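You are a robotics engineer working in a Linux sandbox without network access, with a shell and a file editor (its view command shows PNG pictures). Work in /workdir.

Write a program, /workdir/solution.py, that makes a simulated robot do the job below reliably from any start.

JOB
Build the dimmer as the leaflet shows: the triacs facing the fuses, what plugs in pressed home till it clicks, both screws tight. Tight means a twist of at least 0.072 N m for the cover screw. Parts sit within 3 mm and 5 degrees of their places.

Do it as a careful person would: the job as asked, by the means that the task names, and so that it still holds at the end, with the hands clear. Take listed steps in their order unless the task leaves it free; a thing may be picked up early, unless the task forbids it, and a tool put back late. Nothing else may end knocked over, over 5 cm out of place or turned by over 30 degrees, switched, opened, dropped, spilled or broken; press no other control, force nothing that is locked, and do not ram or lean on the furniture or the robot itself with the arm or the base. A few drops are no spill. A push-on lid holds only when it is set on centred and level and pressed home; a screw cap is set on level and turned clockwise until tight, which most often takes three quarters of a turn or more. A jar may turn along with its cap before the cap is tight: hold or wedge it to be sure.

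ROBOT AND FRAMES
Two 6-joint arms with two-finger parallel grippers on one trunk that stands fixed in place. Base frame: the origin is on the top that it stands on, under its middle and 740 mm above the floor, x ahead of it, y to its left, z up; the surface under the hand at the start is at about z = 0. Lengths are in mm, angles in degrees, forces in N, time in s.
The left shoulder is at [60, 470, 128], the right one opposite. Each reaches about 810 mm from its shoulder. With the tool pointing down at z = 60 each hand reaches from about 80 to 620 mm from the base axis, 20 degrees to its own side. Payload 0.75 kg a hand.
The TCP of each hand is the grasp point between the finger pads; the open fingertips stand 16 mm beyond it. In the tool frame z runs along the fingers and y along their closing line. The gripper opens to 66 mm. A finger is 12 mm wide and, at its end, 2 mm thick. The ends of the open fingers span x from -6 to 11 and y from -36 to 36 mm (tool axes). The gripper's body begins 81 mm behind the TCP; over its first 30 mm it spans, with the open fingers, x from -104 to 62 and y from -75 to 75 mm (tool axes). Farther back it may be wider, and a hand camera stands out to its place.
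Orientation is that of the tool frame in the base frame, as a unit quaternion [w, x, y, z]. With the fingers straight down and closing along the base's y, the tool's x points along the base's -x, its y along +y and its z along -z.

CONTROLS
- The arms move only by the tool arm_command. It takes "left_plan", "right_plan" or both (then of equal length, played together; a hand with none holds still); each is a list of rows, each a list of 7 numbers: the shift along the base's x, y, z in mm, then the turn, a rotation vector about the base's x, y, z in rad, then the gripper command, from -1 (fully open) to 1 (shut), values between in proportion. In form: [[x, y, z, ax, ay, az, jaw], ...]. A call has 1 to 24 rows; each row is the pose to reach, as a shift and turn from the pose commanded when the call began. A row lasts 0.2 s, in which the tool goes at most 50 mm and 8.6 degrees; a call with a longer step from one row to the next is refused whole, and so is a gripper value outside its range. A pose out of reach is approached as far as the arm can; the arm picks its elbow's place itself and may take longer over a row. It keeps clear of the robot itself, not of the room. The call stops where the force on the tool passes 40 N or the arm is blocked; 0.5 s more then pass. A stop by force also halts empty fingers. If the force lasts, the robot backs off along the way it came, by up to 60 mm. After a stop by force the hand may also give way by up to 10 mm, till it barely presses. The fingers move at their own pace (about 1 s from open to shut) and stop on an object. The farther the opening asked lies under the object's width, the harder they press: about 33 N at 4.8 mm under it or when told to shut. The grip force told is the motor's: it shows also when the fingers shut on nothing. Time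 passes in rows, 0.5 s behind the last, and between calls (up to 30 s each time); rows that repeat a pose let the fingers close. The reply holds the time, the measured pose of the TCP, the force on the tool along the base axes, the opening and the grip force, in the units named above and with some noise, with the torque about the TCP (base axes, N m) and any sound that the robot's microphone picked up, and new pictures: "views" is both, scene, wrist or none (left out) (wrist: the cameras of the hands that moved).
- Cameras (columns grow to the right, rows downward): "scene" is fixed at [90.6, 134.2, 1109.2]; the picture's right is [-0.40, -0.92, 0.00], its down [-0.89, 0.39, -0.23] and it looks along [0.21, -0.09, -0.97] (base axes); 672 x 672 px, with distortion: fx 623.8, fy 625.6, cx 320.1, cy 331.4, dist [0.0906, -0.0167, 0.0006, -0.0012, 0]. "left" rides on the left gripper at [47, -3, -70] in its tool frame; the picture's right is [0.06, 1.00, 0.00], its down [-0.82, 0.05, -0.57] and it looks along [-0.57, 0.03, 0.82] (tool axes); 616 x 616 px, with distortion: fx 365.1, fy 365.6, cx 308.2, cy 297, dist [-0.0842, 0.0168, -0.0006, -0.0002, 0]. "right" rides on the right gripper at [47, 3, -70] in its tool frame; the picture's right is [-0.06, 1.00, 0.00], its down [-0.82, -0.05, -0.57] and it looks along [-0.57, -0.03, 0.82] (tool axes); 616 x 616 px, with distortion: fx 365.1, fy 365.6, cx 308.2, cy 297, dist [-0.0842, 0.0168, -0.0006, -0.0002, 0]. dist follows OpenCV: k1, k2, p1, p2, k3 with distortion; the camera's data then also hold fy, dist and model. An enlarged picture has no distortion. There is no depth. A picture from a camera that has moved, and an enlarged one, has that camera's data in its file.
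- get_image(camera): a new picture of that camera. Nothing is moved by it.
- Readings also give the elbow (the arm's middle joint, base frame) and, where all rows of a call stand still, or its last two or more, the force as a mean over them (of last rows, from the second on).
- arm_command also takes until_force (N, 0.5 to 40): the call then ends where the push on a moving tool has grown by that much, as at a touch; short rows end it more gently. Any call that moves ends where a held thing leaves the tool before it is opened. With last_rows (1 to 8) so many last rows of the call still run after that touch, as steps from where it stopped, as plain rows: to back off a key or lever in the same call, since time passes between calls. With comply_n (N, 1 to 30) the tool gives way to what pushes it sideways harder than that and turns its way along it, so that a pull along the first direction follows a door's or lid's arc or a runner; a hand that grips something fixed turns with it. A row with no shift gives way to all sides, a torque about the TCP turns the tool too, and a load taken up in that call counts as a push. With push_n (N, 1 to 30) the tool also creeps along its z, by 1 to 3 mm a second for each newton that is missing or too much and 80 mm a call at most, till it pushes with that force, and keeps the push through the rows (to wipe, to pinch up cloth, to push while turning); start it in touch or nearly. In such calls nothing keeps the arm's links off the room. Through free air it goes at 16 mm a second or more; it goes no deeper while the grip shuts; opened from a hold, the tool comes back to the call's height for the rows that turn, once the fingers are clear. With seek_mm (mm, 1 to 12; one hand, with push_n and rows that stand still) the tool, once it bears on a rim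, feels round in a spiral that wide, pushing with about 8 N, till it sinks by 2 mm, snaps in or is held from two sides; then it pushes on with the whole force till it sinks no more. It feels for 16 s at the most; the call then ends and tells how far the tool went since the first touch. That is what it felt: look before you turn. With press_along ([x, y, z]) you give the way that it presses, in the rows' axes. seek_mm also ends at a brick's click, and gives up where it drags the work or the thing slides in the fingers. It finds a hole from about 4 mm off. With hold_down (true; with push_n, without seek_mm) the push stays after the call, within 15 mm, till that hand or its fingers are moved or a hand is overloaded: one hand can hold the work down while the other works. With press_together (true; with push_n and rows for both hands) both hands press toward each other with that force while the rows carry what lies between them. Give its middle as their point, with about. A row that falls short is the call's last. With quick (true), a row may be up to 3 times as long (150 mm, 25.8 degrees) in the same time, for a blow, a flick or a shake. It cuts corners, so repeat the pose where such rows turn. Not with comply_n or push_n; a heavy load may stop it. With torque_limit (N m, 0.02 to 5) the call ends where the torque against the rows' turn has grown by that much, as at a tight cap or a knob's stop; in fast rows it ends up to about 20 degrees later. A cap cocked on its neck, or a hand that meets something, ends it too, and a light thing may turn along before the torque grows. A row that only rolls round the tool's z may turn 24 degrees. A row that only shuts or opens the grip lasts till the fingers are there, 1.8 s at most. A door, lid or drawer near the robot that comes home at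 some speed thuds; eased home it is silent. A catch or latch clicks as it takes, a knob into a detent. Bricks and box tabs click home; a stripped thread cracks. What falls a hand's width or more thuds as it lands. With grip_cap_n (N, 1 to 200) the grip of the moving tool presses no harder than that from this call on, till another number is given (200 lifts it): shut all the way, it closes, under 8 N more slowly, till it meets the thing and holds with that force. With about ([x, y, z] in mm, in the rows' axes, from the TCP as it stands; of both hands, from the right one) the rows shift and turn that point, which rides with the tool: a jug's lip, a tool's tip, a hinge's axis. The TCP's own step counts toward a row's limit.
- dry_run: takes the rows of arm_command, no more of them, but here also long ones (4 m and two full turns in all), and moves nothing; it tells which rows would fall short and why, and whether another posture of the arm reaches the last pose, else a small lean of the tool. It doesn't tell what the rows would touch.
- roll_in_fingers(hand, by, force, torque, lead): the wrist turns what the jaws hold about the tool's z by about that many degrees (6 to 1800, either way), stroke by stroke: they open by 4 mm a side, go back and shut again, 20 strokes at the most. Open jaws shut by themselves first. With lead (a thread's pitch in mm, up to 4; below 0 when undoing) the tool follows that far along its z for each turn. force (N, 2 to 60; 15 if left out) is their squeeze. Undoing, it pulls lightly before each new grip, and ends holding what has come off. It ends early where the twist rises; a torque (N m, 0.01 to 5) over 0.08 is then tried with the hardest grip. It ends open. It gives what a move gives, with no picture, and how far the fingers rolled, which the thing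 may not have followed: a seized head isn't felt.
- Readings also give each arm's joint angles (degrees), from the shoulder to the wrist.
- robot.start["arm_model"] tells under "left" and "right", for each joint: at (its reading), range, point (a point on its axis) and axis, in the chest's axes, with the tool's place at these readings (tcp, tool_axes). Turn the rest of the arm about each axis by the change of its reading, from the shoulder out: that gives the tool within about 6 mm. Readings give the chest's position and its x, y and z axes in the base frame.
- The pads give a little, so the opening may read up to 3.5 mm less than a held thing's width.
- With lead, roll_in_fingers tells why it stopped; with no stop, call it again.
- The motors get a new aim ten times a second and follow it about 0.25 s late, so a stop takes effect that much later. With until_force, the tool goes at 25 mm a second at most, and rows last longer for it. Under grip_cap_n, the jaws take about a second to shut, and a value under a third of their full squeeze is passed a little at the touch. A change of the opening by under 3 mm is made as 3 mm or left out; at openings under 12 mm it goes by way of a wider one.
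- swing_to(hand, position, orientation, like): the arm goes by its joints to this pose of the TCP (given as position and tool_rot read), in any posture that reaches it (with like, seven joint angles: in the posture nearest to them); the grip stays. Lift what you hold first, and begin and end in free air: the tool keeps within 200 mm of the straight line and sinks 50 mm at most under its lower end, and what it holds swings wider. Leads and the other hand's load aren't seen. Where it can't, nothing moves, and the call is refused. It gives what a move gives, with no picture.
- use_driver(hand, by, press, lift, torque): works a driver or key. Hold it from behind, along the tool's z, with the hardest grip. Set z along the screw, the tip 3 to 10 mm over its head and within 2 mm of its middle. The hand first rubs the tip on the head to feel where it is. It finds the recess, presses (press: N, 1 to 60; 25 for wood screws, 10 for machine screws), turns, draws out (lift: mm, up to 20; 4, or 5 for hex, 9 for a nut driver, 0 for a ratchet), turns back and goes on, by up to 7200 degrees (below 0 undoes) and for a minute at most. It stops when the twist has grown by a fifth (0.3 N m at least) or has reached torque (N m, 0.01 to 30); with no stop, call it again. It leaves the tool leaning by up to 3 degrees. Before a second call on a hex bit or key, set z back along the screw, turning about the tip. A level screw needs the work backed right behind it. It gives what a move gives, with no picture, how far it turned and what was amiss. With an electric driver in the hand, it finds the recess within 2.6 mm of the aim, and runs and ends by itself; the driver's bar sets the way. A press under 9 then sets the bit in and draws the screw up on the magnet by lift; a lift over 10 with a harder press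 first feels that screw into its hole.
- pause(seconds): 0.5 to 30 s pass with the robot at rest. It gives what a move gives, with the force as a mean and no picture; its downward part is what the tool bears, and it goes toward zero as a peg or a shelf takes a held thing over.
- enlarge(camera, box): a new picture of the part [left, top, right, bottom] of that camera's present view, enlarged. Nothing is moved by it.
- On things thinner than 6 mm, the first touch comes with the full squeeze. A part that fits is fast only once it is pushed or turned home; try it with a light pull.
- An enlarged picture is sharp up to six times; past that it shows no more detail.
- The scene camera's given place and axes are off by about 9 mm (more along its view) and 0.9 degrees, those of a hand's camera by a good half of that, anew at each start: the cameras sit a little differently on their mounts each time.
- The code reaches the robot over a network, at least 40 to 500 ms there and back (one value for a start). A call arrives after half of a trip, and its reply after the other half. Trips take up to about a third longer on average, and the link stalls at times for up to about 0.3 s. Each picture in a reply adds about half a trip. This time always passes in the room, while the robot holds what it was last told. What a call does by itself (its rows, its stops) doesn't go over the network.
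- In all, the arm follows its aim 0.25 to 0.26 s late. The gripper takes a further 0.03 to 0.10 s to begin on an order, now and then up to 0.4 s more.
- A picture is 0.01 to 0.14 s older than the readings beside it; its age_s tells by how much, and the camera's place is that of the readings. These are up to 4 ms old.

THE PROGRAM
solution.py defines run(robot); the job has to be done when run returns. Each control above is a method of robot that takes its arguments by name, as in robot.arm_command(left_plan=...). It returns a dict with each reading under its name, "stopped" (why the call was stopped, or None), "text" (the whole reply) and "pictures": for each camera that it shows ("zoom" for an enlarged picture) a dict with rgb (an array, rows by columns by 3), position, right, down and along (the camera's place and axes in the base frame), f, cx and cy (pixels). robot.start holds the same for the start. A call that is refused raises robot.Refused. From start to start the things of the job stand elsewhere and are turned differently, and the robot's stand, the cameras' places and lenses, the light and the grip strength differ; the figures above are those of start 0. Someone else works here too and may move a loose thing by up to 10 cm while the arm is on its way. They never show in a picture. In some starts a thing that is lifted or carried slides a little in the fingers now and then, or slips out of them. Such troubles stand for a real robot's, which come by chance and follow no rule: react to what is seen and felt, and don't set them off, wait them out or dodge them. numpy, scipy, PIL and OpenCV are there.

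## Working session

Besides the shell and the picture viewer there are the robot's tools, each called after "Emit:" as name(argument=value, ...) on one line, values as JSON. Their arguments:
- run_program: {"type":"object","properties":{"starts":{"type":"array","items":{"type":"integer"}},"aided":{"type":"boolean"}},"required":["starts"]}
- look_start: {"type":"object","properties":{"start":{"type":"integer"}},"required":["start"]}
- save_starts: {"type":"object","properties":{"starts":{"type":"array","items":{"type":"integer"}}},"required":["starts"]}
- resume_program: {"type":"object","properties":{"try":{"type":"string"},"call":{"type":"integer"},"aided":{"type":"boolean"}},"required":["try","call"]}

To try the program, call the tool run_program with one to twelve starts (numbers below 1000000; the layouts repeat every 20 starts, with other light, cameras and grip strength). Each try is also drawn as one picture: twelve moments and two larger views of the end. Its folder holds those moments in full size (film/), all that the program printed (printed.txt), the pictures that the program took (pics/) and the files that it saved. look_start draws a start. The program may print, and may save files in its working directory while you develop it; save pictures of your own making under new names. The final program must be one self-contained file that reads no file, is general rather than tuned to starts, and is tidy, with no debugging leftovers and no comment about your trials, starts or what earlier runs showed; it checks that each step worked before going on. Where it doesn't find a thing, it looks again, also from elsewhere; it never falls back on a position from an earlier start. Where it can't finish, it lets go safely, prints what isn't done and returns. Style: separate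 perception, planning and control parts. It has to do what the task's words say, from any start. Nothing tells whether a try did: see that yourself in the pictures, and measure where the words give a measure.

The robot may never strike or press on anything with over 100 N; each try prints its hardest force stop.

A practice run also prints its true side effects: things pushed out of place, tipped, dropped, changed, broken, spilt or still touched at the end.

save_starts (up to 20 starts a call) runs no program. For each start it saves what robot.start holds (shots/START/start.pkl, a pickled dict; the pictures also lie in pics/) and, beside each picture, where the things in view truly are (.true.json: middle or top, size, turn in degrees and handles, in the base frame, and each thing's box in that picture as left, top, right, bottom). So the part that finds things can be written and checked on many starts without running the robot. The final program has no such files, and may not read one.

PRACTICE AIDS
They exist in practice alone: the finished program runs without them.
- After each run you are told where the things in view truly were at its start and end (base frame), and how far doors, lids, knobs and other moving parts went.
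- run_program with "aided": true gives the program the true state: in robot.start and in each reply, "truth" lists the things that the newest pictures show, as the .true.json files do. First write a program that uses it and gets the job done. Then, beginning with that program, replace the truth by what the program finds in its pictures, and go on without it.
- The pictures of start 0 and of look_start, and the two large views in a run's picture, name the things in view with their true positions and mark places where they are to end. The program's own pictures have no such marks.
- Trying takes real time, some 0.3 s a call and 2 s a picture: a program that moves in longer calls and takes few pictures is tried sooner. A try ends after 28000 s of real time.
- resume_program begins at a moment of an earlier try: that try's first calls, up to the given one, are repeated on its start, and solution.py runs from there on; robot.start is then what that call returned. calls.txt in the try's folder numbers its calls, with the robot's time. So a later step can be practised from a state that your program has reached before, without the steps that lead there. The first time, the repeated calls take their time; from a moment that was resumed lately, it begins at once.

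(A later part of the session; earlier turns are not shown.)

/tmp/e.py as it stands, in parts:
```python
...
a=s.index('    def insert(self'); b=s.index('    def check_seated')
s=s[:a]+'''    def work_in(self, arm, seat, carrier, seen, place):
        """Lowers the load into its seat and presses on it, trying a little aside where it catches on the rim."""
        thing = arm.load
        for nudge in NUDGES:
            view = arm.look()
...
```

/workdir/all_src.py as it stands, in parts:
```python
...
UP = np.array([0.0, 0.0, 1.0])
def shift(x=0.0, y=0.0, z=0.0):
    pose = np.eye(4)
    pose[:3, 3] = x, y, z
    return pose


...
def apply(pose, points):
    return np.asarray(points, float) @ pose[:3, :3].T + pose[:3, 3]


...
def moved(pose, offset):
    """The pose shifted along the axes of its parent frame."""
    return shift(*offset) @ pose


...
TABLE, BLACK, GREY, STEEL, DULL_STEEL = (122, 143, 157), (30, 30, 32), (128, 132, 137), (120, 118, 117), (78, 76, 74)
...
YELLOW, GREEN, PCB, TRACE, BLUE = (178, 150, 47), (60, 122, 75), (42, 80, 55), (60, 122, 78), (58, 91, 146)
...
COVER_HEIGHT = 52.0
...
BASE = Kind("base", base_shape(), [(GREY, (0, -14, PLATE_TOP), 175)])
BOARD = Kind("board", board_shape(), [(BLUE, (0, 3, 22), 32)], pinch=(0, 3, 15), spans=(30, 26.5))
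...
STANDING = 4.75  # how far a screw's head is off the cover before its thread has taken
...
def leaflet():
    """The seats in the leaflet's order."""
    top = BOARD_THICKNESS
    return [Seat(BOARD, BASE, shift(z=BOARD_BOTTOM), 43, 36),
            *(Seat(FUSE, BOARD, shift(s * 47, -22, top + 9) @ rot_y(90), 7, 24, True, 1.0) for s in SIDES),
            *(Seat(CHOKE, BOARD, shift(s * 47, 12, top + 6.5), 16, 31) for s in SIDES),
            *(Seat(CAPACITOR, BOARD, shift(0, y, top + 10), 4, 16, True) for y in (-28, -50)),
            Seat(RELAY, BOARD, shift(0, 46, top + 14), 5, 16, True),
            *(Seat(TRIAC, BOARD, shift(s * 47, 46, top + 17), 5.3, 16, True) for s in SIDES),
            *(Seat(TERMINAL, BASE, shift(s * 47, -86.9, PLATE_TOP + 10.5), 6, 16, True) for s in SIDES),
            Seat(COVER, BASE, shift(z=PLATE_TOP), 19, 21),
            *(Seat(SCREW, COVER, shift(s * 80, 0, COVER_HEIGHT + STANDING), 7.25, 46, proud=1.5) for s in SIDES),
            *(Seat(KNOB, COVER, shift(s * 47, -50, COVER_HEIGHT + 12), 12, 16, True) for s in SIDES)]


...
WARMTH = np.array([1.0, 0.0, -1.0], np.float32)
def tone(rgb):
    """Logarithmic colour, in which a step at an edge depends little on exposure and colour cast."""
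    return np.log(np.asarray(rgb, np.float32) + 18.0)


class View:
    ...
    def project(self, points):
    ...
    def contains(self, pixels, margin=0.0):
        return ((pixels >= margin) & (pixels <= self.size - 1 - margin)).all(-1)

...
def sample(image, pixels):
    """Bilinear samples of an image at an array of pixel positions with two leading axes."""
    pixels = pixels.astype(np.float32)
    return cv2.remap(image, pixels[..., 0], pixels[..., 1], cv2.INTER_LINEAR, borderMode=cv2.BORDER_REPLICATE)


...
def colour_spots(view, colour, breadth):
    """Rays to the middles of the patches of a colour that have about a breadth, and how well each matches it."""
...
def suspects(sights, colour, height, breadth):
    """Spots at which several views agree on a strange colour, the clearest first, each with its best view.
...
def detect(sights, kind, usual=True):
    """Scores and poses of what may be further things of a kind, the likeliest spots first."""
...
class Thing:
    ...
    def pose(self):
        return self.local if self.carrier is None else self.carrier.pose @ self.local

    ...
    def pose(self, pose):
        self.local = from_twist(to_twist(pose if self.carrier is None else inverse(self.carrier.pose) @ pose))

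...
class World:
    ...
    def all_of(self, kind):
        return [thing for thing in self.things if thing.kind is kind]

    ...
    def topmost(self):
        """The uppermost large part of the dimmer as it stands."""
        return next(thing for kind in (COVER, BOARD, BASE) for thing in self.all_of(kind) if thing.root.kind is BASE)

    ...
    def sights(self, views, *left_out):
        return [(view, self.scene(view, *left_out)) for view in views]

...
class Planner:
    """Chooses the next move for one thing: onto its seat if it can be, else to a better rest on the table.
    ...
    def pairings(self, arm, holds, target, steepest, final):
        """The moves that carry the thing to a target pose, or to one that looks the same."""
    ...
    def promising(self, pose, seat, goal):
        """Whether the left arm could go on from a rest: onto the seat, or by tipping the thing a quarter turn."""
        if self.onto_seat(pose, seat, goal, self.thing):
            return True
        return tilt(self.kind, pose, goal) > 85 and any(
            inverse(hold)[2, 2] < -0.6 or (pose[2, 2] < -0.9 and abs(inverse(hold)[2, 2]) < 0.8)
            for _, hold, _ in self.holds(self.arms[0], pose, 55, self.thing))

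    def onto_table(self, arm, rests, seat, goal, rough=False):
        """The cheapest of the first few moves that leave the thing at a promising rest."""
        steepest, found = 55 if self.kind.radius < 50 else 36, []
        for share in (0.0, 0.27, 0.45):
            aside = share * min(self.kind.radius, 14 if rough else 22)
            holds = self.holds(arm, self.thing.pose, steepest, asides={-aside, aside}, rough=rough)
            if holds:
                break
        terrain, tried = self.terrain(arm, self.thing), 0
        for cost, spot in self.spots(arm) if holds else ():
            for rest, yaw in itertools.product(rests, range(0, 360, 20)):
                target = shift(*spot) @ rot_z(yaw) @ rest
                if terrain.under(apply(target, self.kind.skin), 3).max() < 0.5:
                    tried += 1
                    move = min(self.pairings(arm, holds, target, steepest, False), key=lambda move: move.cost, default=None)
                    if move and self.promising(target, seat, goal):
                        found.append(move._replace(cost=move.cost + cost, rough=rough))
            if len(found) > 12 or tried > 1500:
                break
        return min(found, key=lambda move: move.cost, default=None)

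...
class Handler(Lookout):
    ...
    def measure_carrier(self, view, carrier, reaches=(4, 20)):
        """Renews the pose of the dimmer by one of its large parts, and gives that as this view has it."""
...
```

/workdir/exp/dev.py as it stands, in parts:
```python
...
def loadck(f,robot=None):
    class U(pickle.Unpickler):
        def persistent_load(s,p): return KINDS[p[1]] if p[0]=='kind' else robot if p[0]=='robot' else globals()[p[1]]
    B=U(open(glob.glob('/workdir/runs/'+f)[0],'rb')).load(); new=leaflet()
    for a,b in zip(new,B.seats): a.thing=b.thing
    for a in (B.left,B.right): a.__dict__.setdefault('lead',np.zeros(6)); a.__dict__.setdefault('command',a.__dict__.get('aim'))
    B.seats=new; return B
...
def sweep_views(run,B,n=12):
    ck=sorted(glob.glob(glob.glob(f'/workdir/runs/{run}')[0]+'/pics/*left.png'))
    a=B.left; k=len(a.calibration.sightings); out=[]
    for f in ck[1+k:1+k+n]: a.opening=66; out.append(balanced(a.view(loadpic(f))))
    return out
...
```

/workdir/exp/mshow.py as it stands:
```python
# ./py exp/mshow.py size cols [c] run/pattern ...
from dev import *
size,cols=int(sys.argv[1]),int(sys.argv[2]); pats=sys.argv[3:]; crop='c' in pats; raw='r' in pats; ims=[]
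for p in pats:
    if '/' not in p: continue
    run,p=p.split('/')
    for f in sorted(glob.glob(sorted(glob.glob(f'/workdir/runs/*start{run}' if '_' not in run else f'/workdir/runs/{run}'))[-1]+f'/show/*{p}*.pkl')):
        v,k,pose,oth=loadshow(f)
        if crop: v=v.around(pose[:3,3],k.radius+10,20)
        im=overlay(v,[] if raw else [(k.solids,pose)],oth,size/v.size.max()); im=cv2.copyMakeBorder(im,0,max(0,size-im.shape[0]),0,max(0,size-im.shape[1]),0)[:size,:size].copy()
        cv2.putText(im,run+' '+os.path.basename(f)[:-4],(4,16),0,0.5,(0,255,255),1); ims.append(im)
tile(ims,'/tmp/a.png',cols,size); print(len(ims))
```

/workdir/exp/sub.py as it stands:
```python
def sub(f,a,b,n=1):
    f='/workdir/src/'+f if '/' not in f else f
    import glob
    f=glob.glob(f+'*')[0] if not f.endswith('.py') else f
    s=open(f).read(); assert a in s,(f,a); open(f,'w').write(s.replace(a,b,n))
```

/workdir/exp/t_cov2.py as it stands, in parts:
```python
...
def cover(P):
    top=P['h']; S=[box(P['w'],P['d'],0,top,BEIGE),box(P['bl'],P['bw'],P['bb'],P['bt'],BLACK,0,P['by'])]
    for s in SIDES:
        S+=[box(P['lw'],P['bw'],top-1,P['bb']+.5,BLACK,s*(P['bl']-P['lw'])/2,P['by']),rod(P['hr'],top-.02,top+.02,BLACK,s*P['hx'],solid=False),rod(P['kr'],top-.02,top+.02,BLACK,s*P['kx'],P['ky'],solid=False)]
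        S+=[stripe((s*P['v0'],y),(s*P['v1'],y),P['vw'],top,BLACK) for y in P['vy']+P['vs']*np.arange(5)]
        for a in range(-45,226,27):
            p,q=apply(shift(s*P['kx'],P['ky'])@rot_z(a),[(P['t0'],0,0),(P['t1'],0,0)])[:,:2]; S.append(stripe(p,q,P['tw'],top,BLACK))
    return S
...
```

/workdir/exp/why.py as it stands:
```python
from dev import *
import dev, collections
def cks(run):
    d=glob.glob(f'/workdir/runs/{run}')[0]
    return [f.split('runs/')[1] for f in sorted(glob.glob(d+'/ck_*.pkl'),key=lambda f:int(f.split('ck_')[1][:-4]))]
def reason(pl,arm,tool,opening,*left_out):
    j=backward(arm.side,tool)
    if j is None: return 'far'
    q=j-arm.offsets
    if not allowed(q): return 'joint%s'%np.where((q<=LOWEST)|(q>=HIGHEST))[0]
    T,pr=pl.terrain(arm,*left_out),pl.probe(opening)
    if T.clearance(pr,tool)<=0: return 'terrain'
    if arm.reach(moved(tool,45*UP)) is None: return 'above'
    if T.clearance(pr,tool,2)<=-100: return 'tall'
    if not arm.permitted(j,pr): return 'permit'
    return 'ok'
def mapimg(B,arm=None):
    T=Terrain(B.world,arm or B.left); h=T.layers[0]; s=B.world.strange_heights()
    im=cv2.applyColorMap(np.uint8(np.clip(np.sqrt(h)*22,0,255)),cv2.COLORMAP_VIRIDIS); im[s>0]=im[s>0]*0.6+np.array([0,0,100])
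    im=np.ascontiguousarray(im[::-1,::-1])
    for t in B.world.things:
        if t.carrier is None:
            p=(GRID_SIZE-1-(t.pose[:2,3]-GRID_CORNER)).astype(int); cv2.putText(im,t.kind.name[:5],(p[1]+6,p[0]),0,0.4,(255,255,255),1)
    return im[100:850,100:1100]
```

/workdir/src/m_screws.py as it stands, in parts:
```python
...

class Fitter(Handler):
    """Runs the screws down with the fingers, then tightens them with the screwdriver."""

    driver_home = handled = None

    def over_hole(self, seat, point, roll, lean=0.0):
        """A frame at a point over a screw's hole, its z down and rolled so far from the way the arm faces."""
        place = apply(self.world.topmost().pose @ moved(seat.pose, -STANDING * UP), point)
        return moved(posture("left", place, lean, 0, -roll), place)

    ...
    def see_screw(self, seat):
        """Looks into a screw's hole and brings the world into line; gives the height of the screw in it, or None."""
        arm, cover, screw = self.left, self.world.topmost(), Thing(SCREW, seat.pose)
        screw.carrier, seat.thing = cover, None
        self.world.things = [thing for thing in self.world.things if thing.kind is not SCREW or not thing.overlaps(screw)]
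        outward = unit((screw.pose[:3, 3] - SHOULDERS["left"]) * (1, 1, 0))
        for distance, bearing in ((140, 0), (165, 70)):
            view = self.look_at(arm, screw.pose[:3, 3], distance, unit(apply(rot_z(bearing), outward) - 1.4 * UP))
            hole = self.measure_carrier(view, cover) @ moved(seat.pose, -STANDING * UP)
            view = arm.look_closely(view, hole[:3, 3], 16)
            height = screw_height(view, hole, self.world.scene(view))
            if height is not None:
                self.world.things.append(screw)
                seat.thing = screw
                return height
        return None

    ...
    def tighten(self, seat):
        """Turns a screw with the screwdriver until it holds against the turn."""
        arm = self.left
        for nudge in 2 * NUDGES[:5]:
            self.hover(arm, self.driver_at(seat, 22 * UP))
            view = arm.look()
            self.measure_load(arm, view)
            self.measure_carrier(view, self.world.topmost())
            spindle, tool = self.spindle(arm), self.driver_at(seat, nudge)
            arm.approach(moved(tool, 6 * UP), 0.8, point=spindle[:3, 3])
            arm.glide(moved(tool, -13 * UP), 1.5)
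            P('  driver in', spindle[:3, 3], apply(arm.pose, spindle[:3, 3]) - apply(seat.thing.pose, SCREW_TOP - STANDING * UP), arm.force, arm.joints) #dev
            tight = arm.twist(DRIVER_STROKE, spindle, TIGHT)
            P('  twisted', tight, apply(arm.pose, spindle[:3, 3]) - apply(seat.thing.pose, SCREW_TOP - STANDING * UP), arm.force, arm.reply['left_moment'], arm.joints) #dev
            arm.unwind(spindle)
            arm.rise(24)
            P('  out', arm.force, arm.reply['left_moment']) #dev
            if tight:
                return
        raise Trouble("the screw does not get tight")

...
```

```bash
cd /workdir && cat > /tmp/e2.py <<'EOF'
from sub import sub
sub('c_', "COVER_HEIGHT + STANDING), 7.25, 46, proud=1.5)", "COVER_HEIGHT + 6), 6, 46, proud=0.25)")
sub('m_', '''    def over_hole(self, seat, point, roll, lean=0.0):
        """A frame at a point over a screw's hole, its z down and rolled so far from the way the arm faces."""
        place = apply(self.world.topmost().pose @ moved(seat.pose, -STANDING * UP), point)
''', '''    def over_hole(self, seat, point, roll, lean=0.0):
        """A frame at a point over a screw's hole, its z down and rolled so far from the way the arm faces."""
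        place = apply(self.world.topmost().pose @ hole_of(seat), point)
''')
sub('m_', '''class Fitter(Handler):''', '''def hole_of(seat):
    """The middle of the rim of a screw's hole, on the cover."""
    return shift(*seat.pose[:2, 3], COVER_HEIGHT)


class Fitter(Handler):''')
sub('m_', "self.measure_carrier(view, cover) @ moved(seat.pose, -STANDING * UP)", "self.measure_carrier(view, cover) @ hole_of(seat)")
s=open('src/m_screws.py').read().replace("SCREW_TOP - STANDING * UP","SCREW_TOP - 6 * UP"); open('src/m_screws.py','w').write(s)
sub('i_', '''        terrain, tried = self.terrain(arm, self.thing), 0
''', '''        wary = Planner(self.world, self.arms, self.thing) if self.bold else self
        terrain, effort = self.terrain(arm, self.thing), 0
''')
sub('i_', '''                    tried += 1
                    move = min(self.pairings(arm, holds, target, steepest, False), key=lambda move: move.cost, default=None)
                    if move and self.promising(target, seat, goal):
                        found.append(move._replace(cost=move.cost + cost, rough=rough))
            if len(found) > 12 or tried > 1500:
''', '''                    move = min(wary.pairings(arm, holds, target, steepest, False), key=lambda move: move.cost, default=None)
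                    effort += 3 if move else 1
                    if move and wary.promising(target, seat, goal):
                        found.append(move._replace(cost=move.cost + cost, rough=rough))
            if len(found) > 12 or effort > 1500:
''')
EOF
./py /tmp/e2.py && ./build && (timeout 500 ./py exp/t_dry.py 0 050_start102 050_start104 050_start109 052_start111 v > /tmp/dry.txt 2>&1 &) ; ./lg 054_start131 "app |cand|dry_run" | grep -n -m1 -B14 -A14 "fell short" | cut -c1-330
```

```text
42-[112|302] measure choke 1.0 55 0.64 [0.02 0. 0.] [-1.48 0.97 -0.07]
43-[115|311] at grasp [0.43 0.39 -1.22 -0.04 0.03 0.31] [0.8 -1. 2.6]
44-[116|312] gripped 24.8 25.4 33.4
45-[120|324] held choke 0.55 42 [-0.09 0. 0.14 -0.13 0.1 -0.] 24.8
46-[120|324] carrier board 0.65 584 [-0.07 0.32 0.52 0.15 0.03 0.23]
47-[125|337] lowered 11.0 [0.05 0.5 10.3] [0. -1. 2.6]
48-[126|339] lowered -0.8 [0.27 1.07 -0.91] [-0.5 1.1 6.3]
49-[130|346] carrier board 0.66 596 [-0.11 -0.14 0.09 0.15 -0.01 -0.02]
50-[130|346] seated 0.59 [0.17 1. -1.12] 0.3
51-[130|346] CHECKPOINT 130
52-[130|346] STEP 5 fit the choke
53-[161|346] MOVE left choke [62.18 343.67 6.52] cost 34 lean 30 30 True
54-[164|367] measure choke 1.0 55 0.76 [-0.01 0.01 0.] [-0.93 0.2 -1.85]
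55-[165|370] arm_command left hand out of reach, approached as far as the arm can: row 10 (row 10: the arm would meet the robot's body; short by 3.0 mm and 1.0 degrees)
56:[165|370] TROUBLE 5 fit the choke the arm fell short
57-[172|385] carrier board 0.74 665 [0.88 -0.26 0.74 0.13 0.07 -0.22]
58-[202|385] MOVE left choke [61.26 343.87 6.52] cost 64 lean 30 30 True
59-[204|404] arm_command left hand out of reach, approached as far as the arm can: row 12 (row 12: the arm would meet the robot's body; short by 4.0 mm and 1.0 degrees)
60-[204|404] TROUBLE 5 fit the choke the arm fell short
61-[211|419] carrier board 0.76 682 [-0.33 -0.03 0.65 0.1 0.05 -0.02]
62-[241|419] MOVE left choke [61.26 343.87 6.52] cost 64 lean 30 30 True
63-[243|439] arm_command left hand out of reach, approached as far as the arm can: row 12 (row 12: the arm would meet the robot's body; short by 5.0 mm and 1.0 degrees)
64-[243|439] TROUBLE 5 fit the choke the arm fell short
65-[250|453] carrier board 0.76 682 [0.19 -0.26 0.79 0.14 0.04 -0.01]
66-[280|453] MOVE left choke [61.26 343.87 6.52] cost 64 lean 30 30 True
67-[282|473] arm_command left hand out of reach, approached as far as the arm can: row 12 (row 12: the arm would meet the robot's body; short by 5.0 mm and 1.0 degrees)
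68-[282|473] TROUBLE 5 fit the choke the arm fell short
69-[289|488] carrier board 0.76 682 [0.01 0.3 0.69 0.13 0.06 0.]
70-[319|488] MOVE left choke [61.26 343.87 6.52] cost 64 lean 30 30 True
```

```bash
cd /workdir && grep "cand board\|STEP\|TROUBLE\|MOVE\|measure" runs/054_start132/log.txt | head -24 | cut -c1-200; ls runs/054_start132/ runs/054_start132/pics | head -50 | tr '\n' ' '; cat exp/t_disc.py
```

```text
[0|0] STEP 0 find the parts
[71|150] STEP 1 fit the board
[129|340] TROUBLE 1 fit the board the board is not to be found
[192|545] TROUBLE 1 fit the board the board is not to be found
[255|752] TROUBLE 1 fit the board the board is not to be found
[318|952] TROUBLE 1 fit the board the board is not to be found
[381|1148] TROUBLE 1 fit the board the board is not to be found
[444|1346] TROUBLE 1 fit the board the board is not to be found
[507|1539] TROUBLE 1 fit the board the board is not to be found
[570|1738] TROUBLE 1 fit the board the board is not to be found
runs/054_start132/: calls.txt ck_71.pkl film film.png log.txt pics printed.txt show solution.py  runs/054_start132/pics: 000_left.json 000_left.png 000_right.json 000_right.png 000_scene.json 000_scene.png 003_scene.json 003_scene.png 005_left.json 005_left.png 009_left.json 009_left.png 015_left.json 015_left.png 021_left.json 021_left.png 023_left.json 023_left.png 028_left.json 028_left.png 030_left.json 030_left.png 033_left.json 033_left.png 036_left.json 036_left.png 038_left.json 038_left.png 041_left.json 041_left.png 043_left.json 043_left.png 046_left.json 046_left.png 048_left.json 048_left.png 051_left.json 051_left.png # re-run discovery on the stored sweep of runs; compare with truth
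from why import *
import time
NAMES={'dimmer board':'board','ring choke':'choke','cartridge fuse':'fuse','yellow capacitor':'capacitor','triac module':'triac','terminal block':'terminal block','cover screw':'screw','black knob':'knob','dimmer cover':'cover'}
for run in sys.argv[1:]:
    B=loadck(cks(run)[0]); W=B.world; n=int(run.split('start')[1])
    W.things=W.all_of(BASE); vs=sweep_views(run,B); t=time.time(); W.take_stock(vs,unusual=False)
    bad=[]
    for th in truth(n):
        k=NAMES.get(th['name']) or ('relay' if 'relay' in th['name'] else None)
        if k:
            d=min([norm(x.pose[:2,3]-th['centre'][:2]) for x in W.all_of(KINDS[k])],default=999)
            if d>8: bad.append((k,th['centre'],round(d)))
    print(run,'%.0fs'%(time.time()-t),'missing',[k.name for k in STOCK if W.missing(k)],bad,flush=True)
```

```bash
cd /workdir && cat > exp/t_132.py <<'EOF'
from why import *
run='054_start132'
B=loadck(cks(run)[0]); W=B.world
print([(t.kind.name,t.pose[:3,3].round()) for t in W.things])
W.things=W.all_of(BASE); vs=sweep_views(run,B)
S=W.sights(vs); c,kp,br=BOARD.keys[0]
sus=suspects(S,c,apply(BOARD.rests[0],kp)[2],br); print([(s[0].round(),s[1]) for s in sus])
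for sc,p in detect(S,BOARD): print(sc,p[:3,3])
ims=[]
for v in vs:
    px=v.project(np.array([436,6,22.]))
    if v.contains(px,20):
        r,m=colour_spots(v,c,br); print(px.round(),m,sample(v.rgb,px[None]),BLUE)
        ims.append(cv2.resize(v.rgb,(400,400)))
cv2.imwrite('/tmp/a.png',np.hstack(ims[:4])[...,::-1])
EOF
timeout 200 ./py exp/t_132.py; cat /tmp/dry.txt | grep -v "left [^s]"
```

```text
[('base', array([370., 218.,  -0.])), ('capacitor', array([198., 464.,   6.]))]
[(array([ 278., -221.,   22.]), 0.0), (array([423.,  26.,  22.]), 0.0), (array([ 294., -211.,   22.]), 0.0)]
[ 96. 482.] [] [[[37 23 17]]] (58, 91, 146)
[357. 580.] [0.69] [[[114  98 105]]] (58, 91, 146)
[551. 420.] [0.84] [[[33 22 16]]] (58, 91, 146)
[337. 389.] [0.03] [[[173 140 130]]] (58, 91, 146)
[427. 318.] [] [[[116  95 102]]] (58, 91, 146)
[179. 260.] [0.27] [[[42 31 24]]] (58, 91, 146)
```

View /tmp/a.png

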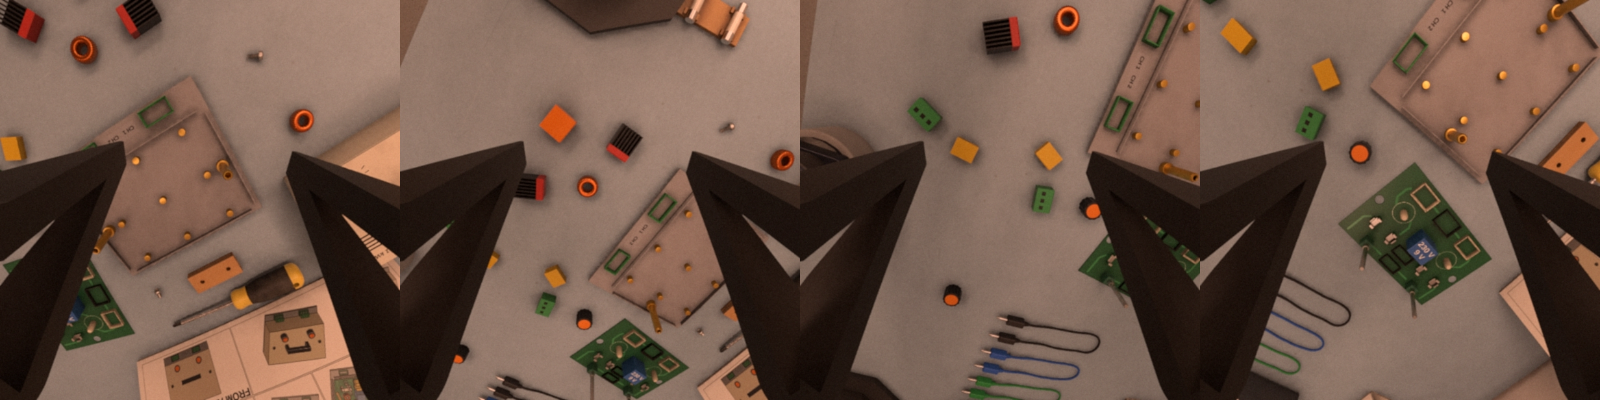

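```bash
cd /workdir && cat > exp/t_hue.py <<'EOF'
from dev import *
print(TABLE,WARMTH,tone(np.array(TABLE,float))@WARMTH, tone(np.array(TABLE,float))@(-.5,1,-.5))
seen={}
for f in sorted(glob.glob('/workdir/runs/*/pics/000_left.png')+glob.glob('/workdir/shots/*/pics/000_left.png')):
    n=f.split('/')[-3].split('start')[-1]
    if n in seen: continue
    out=[]
    for cam in ('left','right','scene'):
        g=f.replace('left',cam)
        if not os.path.exists(g): continue
        t=tone(cv2.resize(cv2.imread(g)[...,::-1].copy(),(100,100),interpolation=cv2.INTER_AREA)); l=t.mean(2); h=np.dstack([t@WARMTH,t@(-.5,1,-.5)])[l>4.1]
        e=[np.arange(-.8,.6,.01),np.arange(-.2,.25,.01)]; v=cv2.GaussianBlur(np.histogram2d(*h.T,e)[0],(0,0),2.0); i,j=np.unravel_index(v.argmax(),v.shape); out+=[e[0][i],e[1][j]]
    seen[n]=out
    
A=np.array([v for v in seen.values() if len(v)==6]); print(len(A))
for k in range(6): print(np.sort(A[:,k]).round(2))
print(seen['132'])
EOF
timeout 200 ./py exp/t_hue.py; grep -n "def tone" -A4 src/*.py; cat /tmp/dry.txt | grep -v "left [^s]"
```

```text
(122, 143, 157) [ 1.  0. -1.] -0.22314358 0.028190135955810547
54
[-0.24 -0.21 -0.21 -0.2  -0.19 -0.18 -0.18 -0.18 -0.17 -0.17 -0.17 -0.17 -0.17 -0.16 -0.16 -0.15 -0.15 -0.15 -0.14 -0.14 -0.14 -0.14 -0.13 -0.11 -0.11 -0.11 -0.09  0.
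  0.02  0.03  0.03  0.05  0.05  0.06  0.06  0.06  0.06  0.07  0.08  0.08  0.09  0.09  0.1   0.11  0.11  0.11  0.11  0.12  0.13  0.14  0.14  0.19  0.2   0.29]
[-0.04  0.    0.    0.    0.    0.    0.    0.    0.    0.    0.    0.01  0.01  0.01  0.01  0.01  0.01  0.01  0.01  0.01  0.01  0.01  0.01  0.01  0.01  0.01  0.01  0.01
  0.01  0.02  0.02  0.02  0.02  0.02  0.02  0.02  0.02  0.02  0.02  0.02  0.02  0.02  0.03  0.03  0.03  0.03  0.03  0.03  0.03  0.03  0.03  0.04  0.04  0.05]
[-0.27 -0.25 -0.23 -0.22 -0.2  -0.2  -0.2  -0.2  -0.19 -0.19 -0.19 -0.19 -0.19 -0.19 -0.18 -0.18 -0.18 -0.17 -0.17 -0.17 -0.17 -0.17 -0.16 -0.16 -0.16 -0.14 -0.14 -0.14
 -0.13 -0.13 -0.13 -0.13 -0.09 -0.07 -0.01  0.02  0.04  0.05  0.05  0.06  0.07  0.07  0.07  0.1   0.1   0.1   0.1   0.11  0.11  0.12  0.13  0.14  0.17  0.21]
[-0.01 -0.01  0.    0.    0.    0.    0.    0.    0.01  0.01  0.01  0.01  0.01  0.01  0.01  0.01  0.01  0.01  0.01  0.01  0.01  0.01  0.01  0.01  0.01  0.02  0.02  0.02
  0.02  0.02  0.02  0.02  0.02  0.02  0.02  0.02  0.02  0.02  0.02  0.02  0.02  0.02  0.03  0.03  0.03  0.03  0.03  0.03  0.03  0.03  0.03  0.03  0.05  0.05]
[-0.24 -0.23 -0.22 -0.22 -0.21 -0.21 -0.2  -0.2  -0.2  -0.2  -0.19 -0.19 -0.19 -0.19 -0.19 -0.19 -0.18 -0.18 -0.18 -0.18 -0.17 -0.17 -0.17 -0.17 -0.16 -0.16 -0.16 -0.16
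 -0.16 -0.15 -0.15 -0.15 -0.15 -0.14 -0.14 -0.14 -0.14 -0.14 -0.13 -0.12 -0.12 -0.12 -0.11 -0.11 -0.1  -0.09 -0.01  0.04  0.06  0.08  0.1   0.1   0.11  0.17]
[-0.01 -0.01 -0.01  0.    0.    0.    0.    0.    0.01  0.01  0.01  0.01  0.01  0.01  0.01  0.01  0.01  0.01  0.02  0.02  0.02  0.02  0.02  0.02  0.02  0.02  0.02  0.02
  0.02  0.02  0.02  0.02  0.02  0.02  0.02  0.02  0.02  0.03  0.03  0.03  0.03  0.03  0.03  0.03  0.03  0.03  0.03  0.03  0.03  0.03  0.03  0.03  0.03  0.04]
[np.float64(0.2900000000000009), np.float64(-0.03999999999999987), np.float64(0.07000000000000073), np.float64(0.020000000000000184), np.float64(-0.21999999999999953), np.float64(0.020000000000000184)]
src/e_fitting.py:9:def tone(rgb):
src/e_fitting.py-10-    """Logarithmic colour, in which a step at an edge depends little on exposure and colour cast."""
src/e_fitting.py-11-    return np.log(np.asarray(rgb, np.float32) + 18.0)
src/e_fitting.py-12-
src/e_fitting.py-13-
--
src/e_fitting.py:50:    def tones(self, blur):
src/e_fitting.py-51-        if blur not in self._tones:
src/e_fitting.py-52-            self._tones[blur] = cv2.GaussianBlur(tone(self.rgb), (0, 0), blur)
src/e_fitting.py-53-        return self._tones[blur]
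src/e_fitting.py-54-
   right board [480. -58.] 32 [420. -40.]  0 1s
   right board [480. -58.] 32 [420. -40.]  0 2s
   left screw [365. 315.] 17 True  0 19s
   left screw [304.  -8.] 12 [180.  60.]  0 21s
   left screw [180.  60.] 18 True  0 22s
050_start102 0 moves 29 rows 3852 142 asked 0 26s
```

```bash
cd /workdir && cat > exp/t_hue.py <<'EOF'
from dev import *
seen={}
for d in sorted(glob.glob('/workdir/runs/0[345]*')):
    n=d.split('start')[-1]; fs=[f for f in sorted(glob.glob(d+'/pics/0[3-6]*_left.png'))][:12]
    if n in seen or len(fs)<10: continue
    out=[]
    for g in fs:
        t=tone(cv2.resize(cv2.imread(g)[...,::-1].copy(),(80,80),interpolation=cv2.INTER_AREA)); l=t.mean(2); h=np.dstack([t@WARMTH,t@(-.5,1,-.5)])[l>4.1]
        e=[np.arange(-.8,.6,.01),np.arange(-.2,.25,.01)]; v=cv2.GaussianBlur(np.histogram2d(*h.T,e)[0],(0,0),2.0); i,j=np.unravel_index(v.argmax(),v.shape); out.append([e[0][i],e[1][j]])
    seen[n]=o=np.array(out); print(n,o[:,0].round(2),np.median(o[:,1]).round(2))
EOF
timeout 200 ./py exp/t_hue.py;  cat /tmp/dry.txt | grep -v "left [^s]"
```

```text
1 [-0.15 -0.15 -0.15  0.16  0.09 -0.15 -0.15 -0.15 -0.16 -0.15 -0.16 -0.16] 0.03
10 [-0.06 -0.06 -0.06 -0.06 -0.05  0.26 -0.05 -0.06 -0.06 -0.06 -0.06 -0.06] 0.07
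4 [-0.11 -0.11 -0.1  -0.11 -0.11 -0.11 -0.11 -0.11 -0.11 -0.11 -0.12 -0.12] 0.01
7 [-0.18 -0.18  0.13 -0.18 -0.18 -0.18 -0.18 -0.18 -0.18 -0.19 -0.19 -0.19] 0.03
101 [-0.15 -0.14 -0.14  0.17 -0.14 -0.14 -0.14 -0.15 -0.15 -0.15 -0.15 -0.15] 0.04
102 [-0.16 -0.16 -0.15  0.16 -0.15 -0.15 -0.15 -0.15 -0.16 -0.16 -0.17 -0.16] 0.02
103 [-0.17 -0.17 -0.17  0.14 -0.18 -0.17 -0.17 -0.18 -0.18 -0.18 -0.19 -0.18] 0.03
104 [-0.22 -0.21 -0.21  0.11 -0.21 -0.21 -0.21 -0.22 -0.22 -0.21 -0.22 -0.22] 0.02
105 [-0.14 -0.14  0.18 -0.14 -0.14 -0.14 -0.14 -0.14 -0.14 -0.15 -0.15 -0.14] 0.03
106 [-0.14 -0.14  0.18 -0.14 -0.14 -0.14 -0.14 -0.14 -0.14 -0.15 -0.15 -0.14] 0.02
107 [ 0.15  0.14  0.14 -0.19 -0.19 -0.19 -0.19 -0.19 -0.19 -0.2  -0.2  -0.2 ] 0.01
108 [-0.14 -0.14 -0.14  0.17 -0.14 -0.14 -0.14 -0.15 -0.15 -0.15 -0.16 -0.16] 0.02
109 [-0.22 -0.22 -0.22 -0.22  0.1  -0.22 -0.22 -0.22 -0.22 -0.22 -0.22 -0.23] 0.04
110 [-0.18 -0.18 -0.17  0.13 -0.18 -0.18 -0.18 -0.18 -0.18 -0.18 -0.19 -0.19] 0.03
111 [-0.13 -0.13  0.2   0.19 -0.13 -0.13 -0.13 -0.13 -0.14 -0.13 -0.14 -0.14] 0.03
112 [-0.22 -0.21 -0.21 -0.21 -0.21  0.1  -0.21 -0.21 -0.21 -0.21 -0.22 -0.22] 0.05
113 [-0.13 -0.13 -0.13  0.19 -0.13 -0.13 -0.13 -0.13 -0.13 -0.13 -0.14 -0.14] 0.02
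114 [-0.15 -0.15 -0.14 -0.15 -0.15 -0.14 -0.15 -0.15 -0.15 -0.15 -0.15 -0.15] 0.02
115 [-0.17 -0.17 -0.17  0.14 -0.18 -0.17 -0.17 -0.17 -0.18 -0.18 -0.19 -0.18] 0.01
116 [-0.11 -0.11 -0.11  0.21  0.13 -0.11 -0.11 -0.11 -0.11 -0.11 -0.12 -0.12] 0.03
117 [-0.22 -0.21 -0.22 -0.21 -0.21  0.11  0.11 -0.21 -0.21 -0.21 -0.21 -0.21] 0.03
118 [-0.15 -0.15 -0.14  0.17 -0.14 -0.15 -0.15 -0.15 -0.15 -0.15 -0.16 -0.15] 0.02
119 [-0.11 -0.11 -0.11  0.19  0.13 -0.11 -0.11 -0.12 -0.12 -0.12 -0.12 -0.12] 0.05
122 [-0.19 -0.19 -0.19  0.13 -0.19 -0.19 -0.19 -0.19 -0.2  -0.19 -0.2  -0.2 ] 0.01
120 [-0.14 -0.13  0.19  0.18 -0.13 -0.13 -0.13 -0.14 -0.14 -0.13 -0.14 -0.14] 0.01
124 [-0.18 -0.18 -0.17 -0.18 -0.17 -0.18 -0.18 -0.18 -0.19 -0.18 -0.19 -0.19] 0.03
131 [-0.1  -0.1  -0.1  -0.1   0.22  0.15 -0.1  -0.1  -0.1  -0.11 -0.1  -0.11] 0.02
132 [0.28 0.29 0.29 0.29 0.52 0.29 0.29 0.28 0.28 0.28 0.27 0.28] -0.04
133 [-0.18 -0.18 -0.18 -0.18 -0.18 -0.18 -0.18 -0.18 -0.18 -0.19 -0.19 -0.19] 0.02
134 [-0.21 -0.21 -0.2  -0.21 -0.2  -0.21 -0.21 -0.21 -0.22 -0.21 -0.21 -0.21] 0.02
136 [-0.13 -0.13  0.19  0.19 -0.13 -0.13 -0.13 -0.13 -0.13 -0.13 -0.14 -0.14] 0.02
137 [-0.1  -0.1  -0.09  0.21  0.15 -0.1  -0.09 -0.1  -0.1  -0.1  -0.1  -0.1 ] 0.02
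138 [-0.18 -0.17 -0.17 -0.17  0.15 -0.17 -0.17 -0.17 -0.17 -0.17 -0.17 -0.18] 0.01
142 [-0.18 -0.19 -0.18 -0.18 -0.18  0.14 -0.18 -0.18 -0.18 -0.19 -0.19 -0.19] 0.02
   right board [480. -58.] 32 [420. -40.]  0 1s
   right board [480. -58.] 32 [420. -40.]  0 2s
   left screw [365. 315.] 17 True  0 19s
   left screw [304.  -8.] 12 [180.  60.]  0 21s
   left screw [180.  60.] 18 True  0 22s
050_start102 0 moves 29 rows 3852 142 asked 0 26s
```

```bash
cd /workdir && sed -n 1,62p src/e_fitting.py; cat /tmp/dry.txt | grep -v "left [^s]"; pgrep -af t_dry
```

```text
# ======================================================================================
# Perception, part 1: pictures, and the pose of a known shape from its edges
# ======================================================================================

WARMTH = np.array([1.0, 0.0, -1.0], np.float32)


def tone(rgb):
    """Logarithmic colour, in which a step at an edge depends little on exposure and colour cast."""
    return np.log(np.asarray(rgb, np.float32) + 18.0)


class View:
    """A picture with its lens, the best known pose of its camera (x right, y down, z ahead) and the fingers in it."""

    def __init__(self, picture):
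        self.rgb, self.fingers = np.ascontiguousarray(picture["rgb"]), []
        self.focal = np.array([picture["f"], picture.get("fy", picture["f"])], float)
        self.centre = np.array([picture["cx"], picture["cy"]], float) - 0.5
        self.dist = np.array(picture.get("dist", np.zeros(5)), float)
        axes = np.array([picture["right"], picture["down"], picture["along"]], float).T
        self.pose = frame(Rotation.from_matrix(axes).as_matrix(), picture["position"])
        self.size = np.array(self.rgb.shape[1::-1])
        self._tones = {}

    def remade(self, rgb, focal, centre):
        """A view from the same camera with other pixels."""
        view = copy.copy(self)
        view.rgb, view.focal, view.centre, view._tones = rgb, focal, centre, {}
        view.size = np.array(rgb.shape[1::-1])
        return view

    def around(self, point, radius, detail=6.0):
        """The part of the view within a radius of a point, with at most `detail` pixels to the mm."""
        middle, half = self.project(point), radius * self.scale(point) * 1.3 + 8
        low = np.clip(middle - half, 0, self.size - 8).astype(int)
        high = np.clip(middle + half, low + 8, self.size).astype(int)
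        rgb = self.rgb[low[1]:high[1], low[0]:high[0]]
        size = np.maximum(((high - low) * min(1.0, detail / self.scale(point))).round().astype(int), 4)
        shrink = size / (high - low)
        return self.remade(cv2.resize(rgb, size, interpolation=cv2.INTER_AREA), self.focal * shrink,
                           (self.centre - low + 0.5) * shrink - 0.5)

    def smoothed(self, blur):
        if -blur not in self._tones:
            self._tones[-blur] = cv2.GaussianBlur(np.float32(self.rgb), (0, 0), blur)
        return self._tones[-blur]

    def tones(self, blur):
        if blur not in self._tones:
            self._tones[blur] = cv2.GaussianBlur(tone(self.rgb), (0, 0), blur)
        return self._tones[blur]

    def project(self, points):
        local = apply(inverse(self.pose), points)
        plane = np.clip(local[..., :2] / np.maximum(local[..., 2:], 1.0), -2.0, 2.0)
        x, y = plane[..., 0], plane[..., 1]
        k1, k2, p1, p2, k3 = self.dist
        r2 = np.minimum(x * x + y * y, 1.6)
        gain = 1 + r2 * (k1 + r2 * (k2 + r2 * k3))
        bent = np.stack([x * gain + 2 * p1 * x * y + p2 * (r2 + 2 * x * x),
   right board [480. -58.] 32 [420. -40.]  0 1s
   right board [480. -58.] 32 [420. -40.]  0 2s
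   left screw [365. 315.] 17 True  0 19s
   left screw [304.  -8.] 12 [180.  60.]  0 21s
   left screw [180.  60.] 18 True  0 22s
050_start102 0 moves 29 rows 3852 142 asked 0 26s
   right terminal block [288. -23.] 18 [200.  60.]  0 21s
   right terminal block [288. -23.] 17 [200.  60.]  0 23s
   left screw [339.  53.] 3 [200.  60.]  0 27s
   left screw [200.  60.] 20 True  0 28s
   left screw [497. 316.] 2 [500. 380.]  0 30s
   left screw [500. 380.] 21 True  0 31s
050_start104 0 moves 29 rows 4003 169 asked 0 35s
32228 timeout 500 ./py exp/t_dry.py 0 050_start102 050_start104 050_start109 052_start111 v
```

```bash
cd /workdir && grep -h "arm_command.*out of reach" runs/0[45]*/log.txt | cut -c1-400 | awk 'length>175' | head -5; grep -h "dry_run" runs/054_start131/log.txt | cut -c1-420 | sed -n '1,4p'; sed -n '160,166p;203,205p' runs/054_start131/calls.txt | cut -c1-200; cat /tmp/dry.txt | grep -v "left [^s]" | tail -12
```

```text
[731|1582] arm_command left hand out of reach, approached as far as the arm can: row 2 (row 2: the arm would meet the robot's body; short by 4.0 mm and 0.0 degrees)|stops so far: 1
[131|346] dry_run left hand would fall short: row 14, 15 (row 14: the arm would meet the robot's body; short by 23.0 mm and 3.0 degrees; no clear posture reaches the last pose from here; it does with the tool turned by [11.0, 10.0, 2.0] degrees about the base axes)
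[132|346] dry_run left hand would fall short: row 14, 15 (row 14: the arm would meet the robot's body; short by 23.0 mm and 3.0 degrees; no clear posture reaches the last pose from here; it does with the tool turned by [11.0, 10.0, 2.0] degrees about the base axes)
[133|346] dry_run left hand would fall short: row 14 (row 14: the arm would meet the robot's body; short by 7.0 mm and 1.0 degrees; another posture of the arm reaches the last pose)
[134|346] dry_run left hand would fall short: row 14 (row 14: the arm would meet the robot's body; short by 7.0 mm and 1.0 degrees; another posture of the arm reaches the last pose)
160 359.0 s dry_run
161 359.3 s dry_run
162 362.5 s arm_command
163 365.6 s arm_command
164 367.1 s arm_command
165 370.1 s arm_command
166 371.4 s arm_command
203 401.1 s arm_command
204 404.4 s arm_command
205 405.7 s arm_command
   right terminal block [288. -23.] 18 [200.  60.]  0 21s
   right terminal block [288. -23.] 17 [200.  60.]  0 23s
   left screw [339.  53.] 3 [200.  60.]  0 27s
   left screw [200.  60.] 20 True  0 28s
   left screw [497. 316.] 2 [500. 380.]  0 30s
   left screw [500. 380.] 21 True  0 31s
050_start104 0 moves 29 rows 4003 169 asked 0 35s
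   left screw [257. 392.] 3 [360. 420.]  0 21s
   left screw [360. 420.] 22 True  0 22s
   left screw [511. 313.] 16 [480. 400.]  0 25s
   left screw [480. 400.] 32 True  0 25s
050_start109 0 moves 28 rows 3895 0 asked 0 30s
```

```bash
cd /workdir && grep -v "dry_run\|app " runs/055_start102/log.txt | grep -n "cand screw\|MOVE\|measure screw\|TROUBLE\|gripped\|held" | cut -c1-170 | head -24; grep -h "cand screw" runs/054_start142/log.txt | head -8 | cut -c1-150; ls runs/055_start102/show | grep measure | head
```

```text
4:[49|110]   cand screw block 0.83 [495.78 172.6    0.  ] 1 False
7:[49|110]   cand screwdriver 0.61 [546.15 172.45  11.25] 1 False
10:[49|110]   cand screw block 0.55 [202.84 451.66   0.  ] 0 True
11:[49|110]   cand screwdriver 0.35 [ 84.18 370.62  11.24] 0 False
49:[49|110]   cand screw 0.66 [363.85 312.3    4.54] 2 False
50:[49|110]   cand screw 0.58 [ 275.67 -230.25    4.54] 1 False
51:[49|110]   cand screw 0.56 [301.46  -7.97   4.54] 0 False
54:[49|110] MOVE left cover [489.09 404.14  -0.02] cost 8 lean 0 0 True
57:[55|146] MOVE left cover [476.36 417.24  -0.02] cost 8 lean 0 0 True
60:[59|156] MOVE left cover [476.12 432.23  -0.02] cost 8 lean 0 0 True
64:[66|172]   gripped 13.4 12 32.8
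65:[69|180]   held cover 0.87 786 [-0.63 -0.11  0.35  0.05  0.4   0.18] 13.4
71:[76|192]   held cover 0.88 791 [-0.05 -0.    0.03 -0.02  0.02  0.01] 13.4
78:[87|214] MOVE left screw [363.85 312.3    4.54] cost 17 lean 50 28 True
79:[91|224]   measure screw 0.64 118 0.78 [-0.   0.  -1.3] [ 1.98  1.05 -0.04]
81:[94|230]   gripped 7.8 9 33.1
82:[99|239]   held screw 0.95 148 [ 0.44 -0.31 -0.22 -0.06  0.09 -0.03] 7.8
86:[111|257]   held screw 0.97 150 [ 0.11  0.   -0.19 -0.05  0.08 -0.03] 7.8
90:[130|274]   held screw 0.94 148 [-0.07  0.07 -0.11  0.02  0.13  0.01] 7.8
94:[147|290]   held screw 0.96 152 [-0.18 -0.02 -0.15 -0.02  0.12 -0.01] 7.8
98:[169|316]   held screw 0.97 156 [ 0.04  0.01 -0.16 -0.01  0.12 -0.01] 7.8
102:[190|340]   held screw 0.96 154 [-0.1  -0.   -0.09 -0.01  0.11 -0.01] 7.8
106:[211|365]   held screw 0.97 155 [-0.16 -0.   -0.1  -0.01  0.08 -0.  ] 7.8
110:[224|378]   held screw 0.96 156 [ 0.06  0.01 -0.1  -0.02  0.03 -0.01] 7.8
[49|120]   cand screw block 0.81 [495.64 175.45   0.01] 1 False
[49|120]   cand screw block 0.57 [203.32 452.5   -0.01] 0 True
[49|120]   cand screwdriver 0.56 [548.58 174.76  11.25] 1 False
[49|120]   cand screw block 0.34 [629.57 138.23  -0.  ] 0 False
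[49|120]   cand screw block 0.32 [646.29 164.69  -0.  ] 0 False
[49|120]   cand screw 0.7 [236.13 325.75   4.54] 2 True
[49|120]   cand screw 0.56 [304.01  -6.45   4.54] 2 False
[49|120]   cand screw 0.55 [366.23 314.73   4.54] 1 False
0055_002_measure.pkl
0059_004_measure.pkl
0063_006_measure.pkl
0091_010_measure.pkl
1600_037_measure.pkl
1617_038_measure.pkl
1627_040_measure.pkl
1645_042_measure.pkl
```

```bash
cd /workdir && grep -v "dry_run\|app " runs/055_start102/log.txt | sed -n '/STEP 15/,$p' | grep "MOVE\|measure screw\|TROUBLE\|gripped\|held" | cut -c1-170 | head -12; grep -h "measure screw " runs/05[0-5]*/log.txt | awk '{print $4, $6}' | sort -n | awk '{printf "%s/%s ", $1,$2}'; echo; ./py exp/mshow.py 400 4 c "102/1600*measure" "102/1617*measure" "102/0091*measure" "102/1627*measure"; pgrep -af t_dry; tail -3 /tmp/dry.txt
```

```text
[933|467] MOVE right screw [ 275.67 -230.25    4.54] cost 59 lean 0 0 [100.    80.     4.54]
[1596|594] MOVE right screw [ 275.67 -230.25    4.54] cost 60 lean 0 0 [100.    80.     4.54]
[1600|660]   measure screw 0.49 59 0.57 [ 0.01 -0.   11.53] [ 1.44 -2.72  0.01]
[1604|668]   gripped 11.2 9 33.5
[1611|686] MOVE left screw [100.    80.     4.54] cost 17 lean 50 28 True
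[1617|702]   measure screw 0.15 27 0.46 [ 0.   -0.   11.59] [-0.85  0.51 -0.08]
[1617|702] TROUBLE 15 fit the screw the screw is not where it was
[1624|716] MOVE left screw [299.99  -7.02   4.54] cost 5 lean 0 0 [ 60.   120.     4.54]
[1627|724]   measure screw 0.59 72 0.66 [ 0.02 -0.    2.12] [ 1.5  -0.41 -0.36]
[1632|735]   gripped 7.8 9 33.6
[1637|745]   held screw 0.75 89 [ 0.45 -0.22 -0.03 -0.13  0.2   0.58] 7.8
[1641|753] MOVE left screw [ 60.   120.     4.54] cost 17 lean 50 28 True
0.0/0.0 0.07/0.43 0.08/0.0 0.08/0.41 0.1/0.0 0.11/0.26 0.13/0.54 0.13/0.6 0.15/0.46 0.15/0.54 0.15/0.81 0.16/0.15 0.16/0.25 0.16/0.27 0.16/0.46 0.17/0.5 0.18/0.59 0.18/0.61 0.19/0.05 0.19/0.55 0.21/0.38 0.21/0.49 0.22/0.01 0.23/0.55 0.24/0.8 0.25/0.71 0.26/0.61 0.26/0.74 0.26/0.74 0.26/0.81 0.26/1.0 0.28/0.67 0.28/0.74 0.29/0.11 0.29/0.81 0.3/0.65 0.31/0.29 0.32/0.64 0.36/0.59 0.36/0.64 0.37/0.48 0.37/0.5 0.37/0.67 0.38/0.65 0.38/0.72 0.39/0.61 0.39/0.65 0.39/0.72 0.4/0.6 0.4/0.62 0.4/0.63 0.4/0.72 0.43/0.59 0.43/0.6 0.43/0.72 0.44/0.66 0.44/0.69 0.44/0.7 0.44/0.78 0.45/0.63 0.45/0.63 0.46/0.63 0.46/0.7 0.46/0.76 0.47/0.64 0.47/0.64 0.47/0.7 0.47/0.72 0.47/0.73 0.48/0.56 0.48/0.68 0.48/0.68 0.48/0.7 0.48/0.7 0.48/0.77 0.49/0.54 0.49/0.57 0.49/0.6 0.49/0.6 0.49/0.64 0.49/0.66 0.49/0.67 0.49/0.72 0.5/0.56 0.5/0.6 0.5/0.68 0.51/0.62 0.51/0.68 0.51/0.79 0.52/0.57 0.52/0.62 0.52/0.69 0.52/0.69 0.53/0.58 0.53/0.63 0.53/0.66 0.54/0.59 0.54/0.66 0.54/0.68 0.54/0.7 0.54/0.8 0.55/0.63 0.55/0.65 0.55/0.67 0.56/0.58 0.56/0.7 0.56/0.71 0.56/0.72 0.56/0.73 0.56/0.77 0.57/0.64 0.57/0.69 0.58/0.64 0.58/0.66 0.58/0.67 0.58/0.68 0.59/0.58 0.59/0.61 0.59/0.64 0.59/0.66 0.59/0.66 0.59/0.67 0.59/0.67 0.59/0.68 0.59/0.73 0.6/0.57 0.6/0.61 0.6/0.62 0.6/0.64 0.6/0.75 0.6/0.8 0.61/0.58 0.61/0.6 0.61/0.71 0.61/0.71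 0.62/0.68 0.62/0.7 0.62/0.78 0.63/0.67 0.63/0.68 0.63/0.71 0.64/0.68 0.64/0.73 0.64/0.74 0.64/0.77 0.64/0.78 0.65/0.68 0.65/0.69 0.65/0.71 0.66/0.7 0.66/0.74 0.66/0.74 0.66/0.75 0.66/0.76 0.66/0.77 0.67/0.63 0.67/0.67 0.67/0.73 0.67/0.74 0.67/0.75 0.67/0.78 0.68/0.69 0.68/0.74 0.68/0.77 0.68/0.79 0.69/0.71 0.69/0.74 0.69/0.79 0.7/0.75 0.71/0.72 0.72/0.72 0.72/0.78 0.73/0.73 0.73/0.77 0.74/0.64 0.74/0.73 0.74/0.76 0.74/0.79 0.75/0.66 0.76/0.75 0.77/0.79 0.79/0.69 0.79/0.73 0.8/0.64 0.89/0.62 
4
   left knob [140.  40.] 0 True  74 41s
   left knob [260. -98.] 14 True  74 42s
052_start111 0 moves 30 rows 4137 0 asked 74 42s
```

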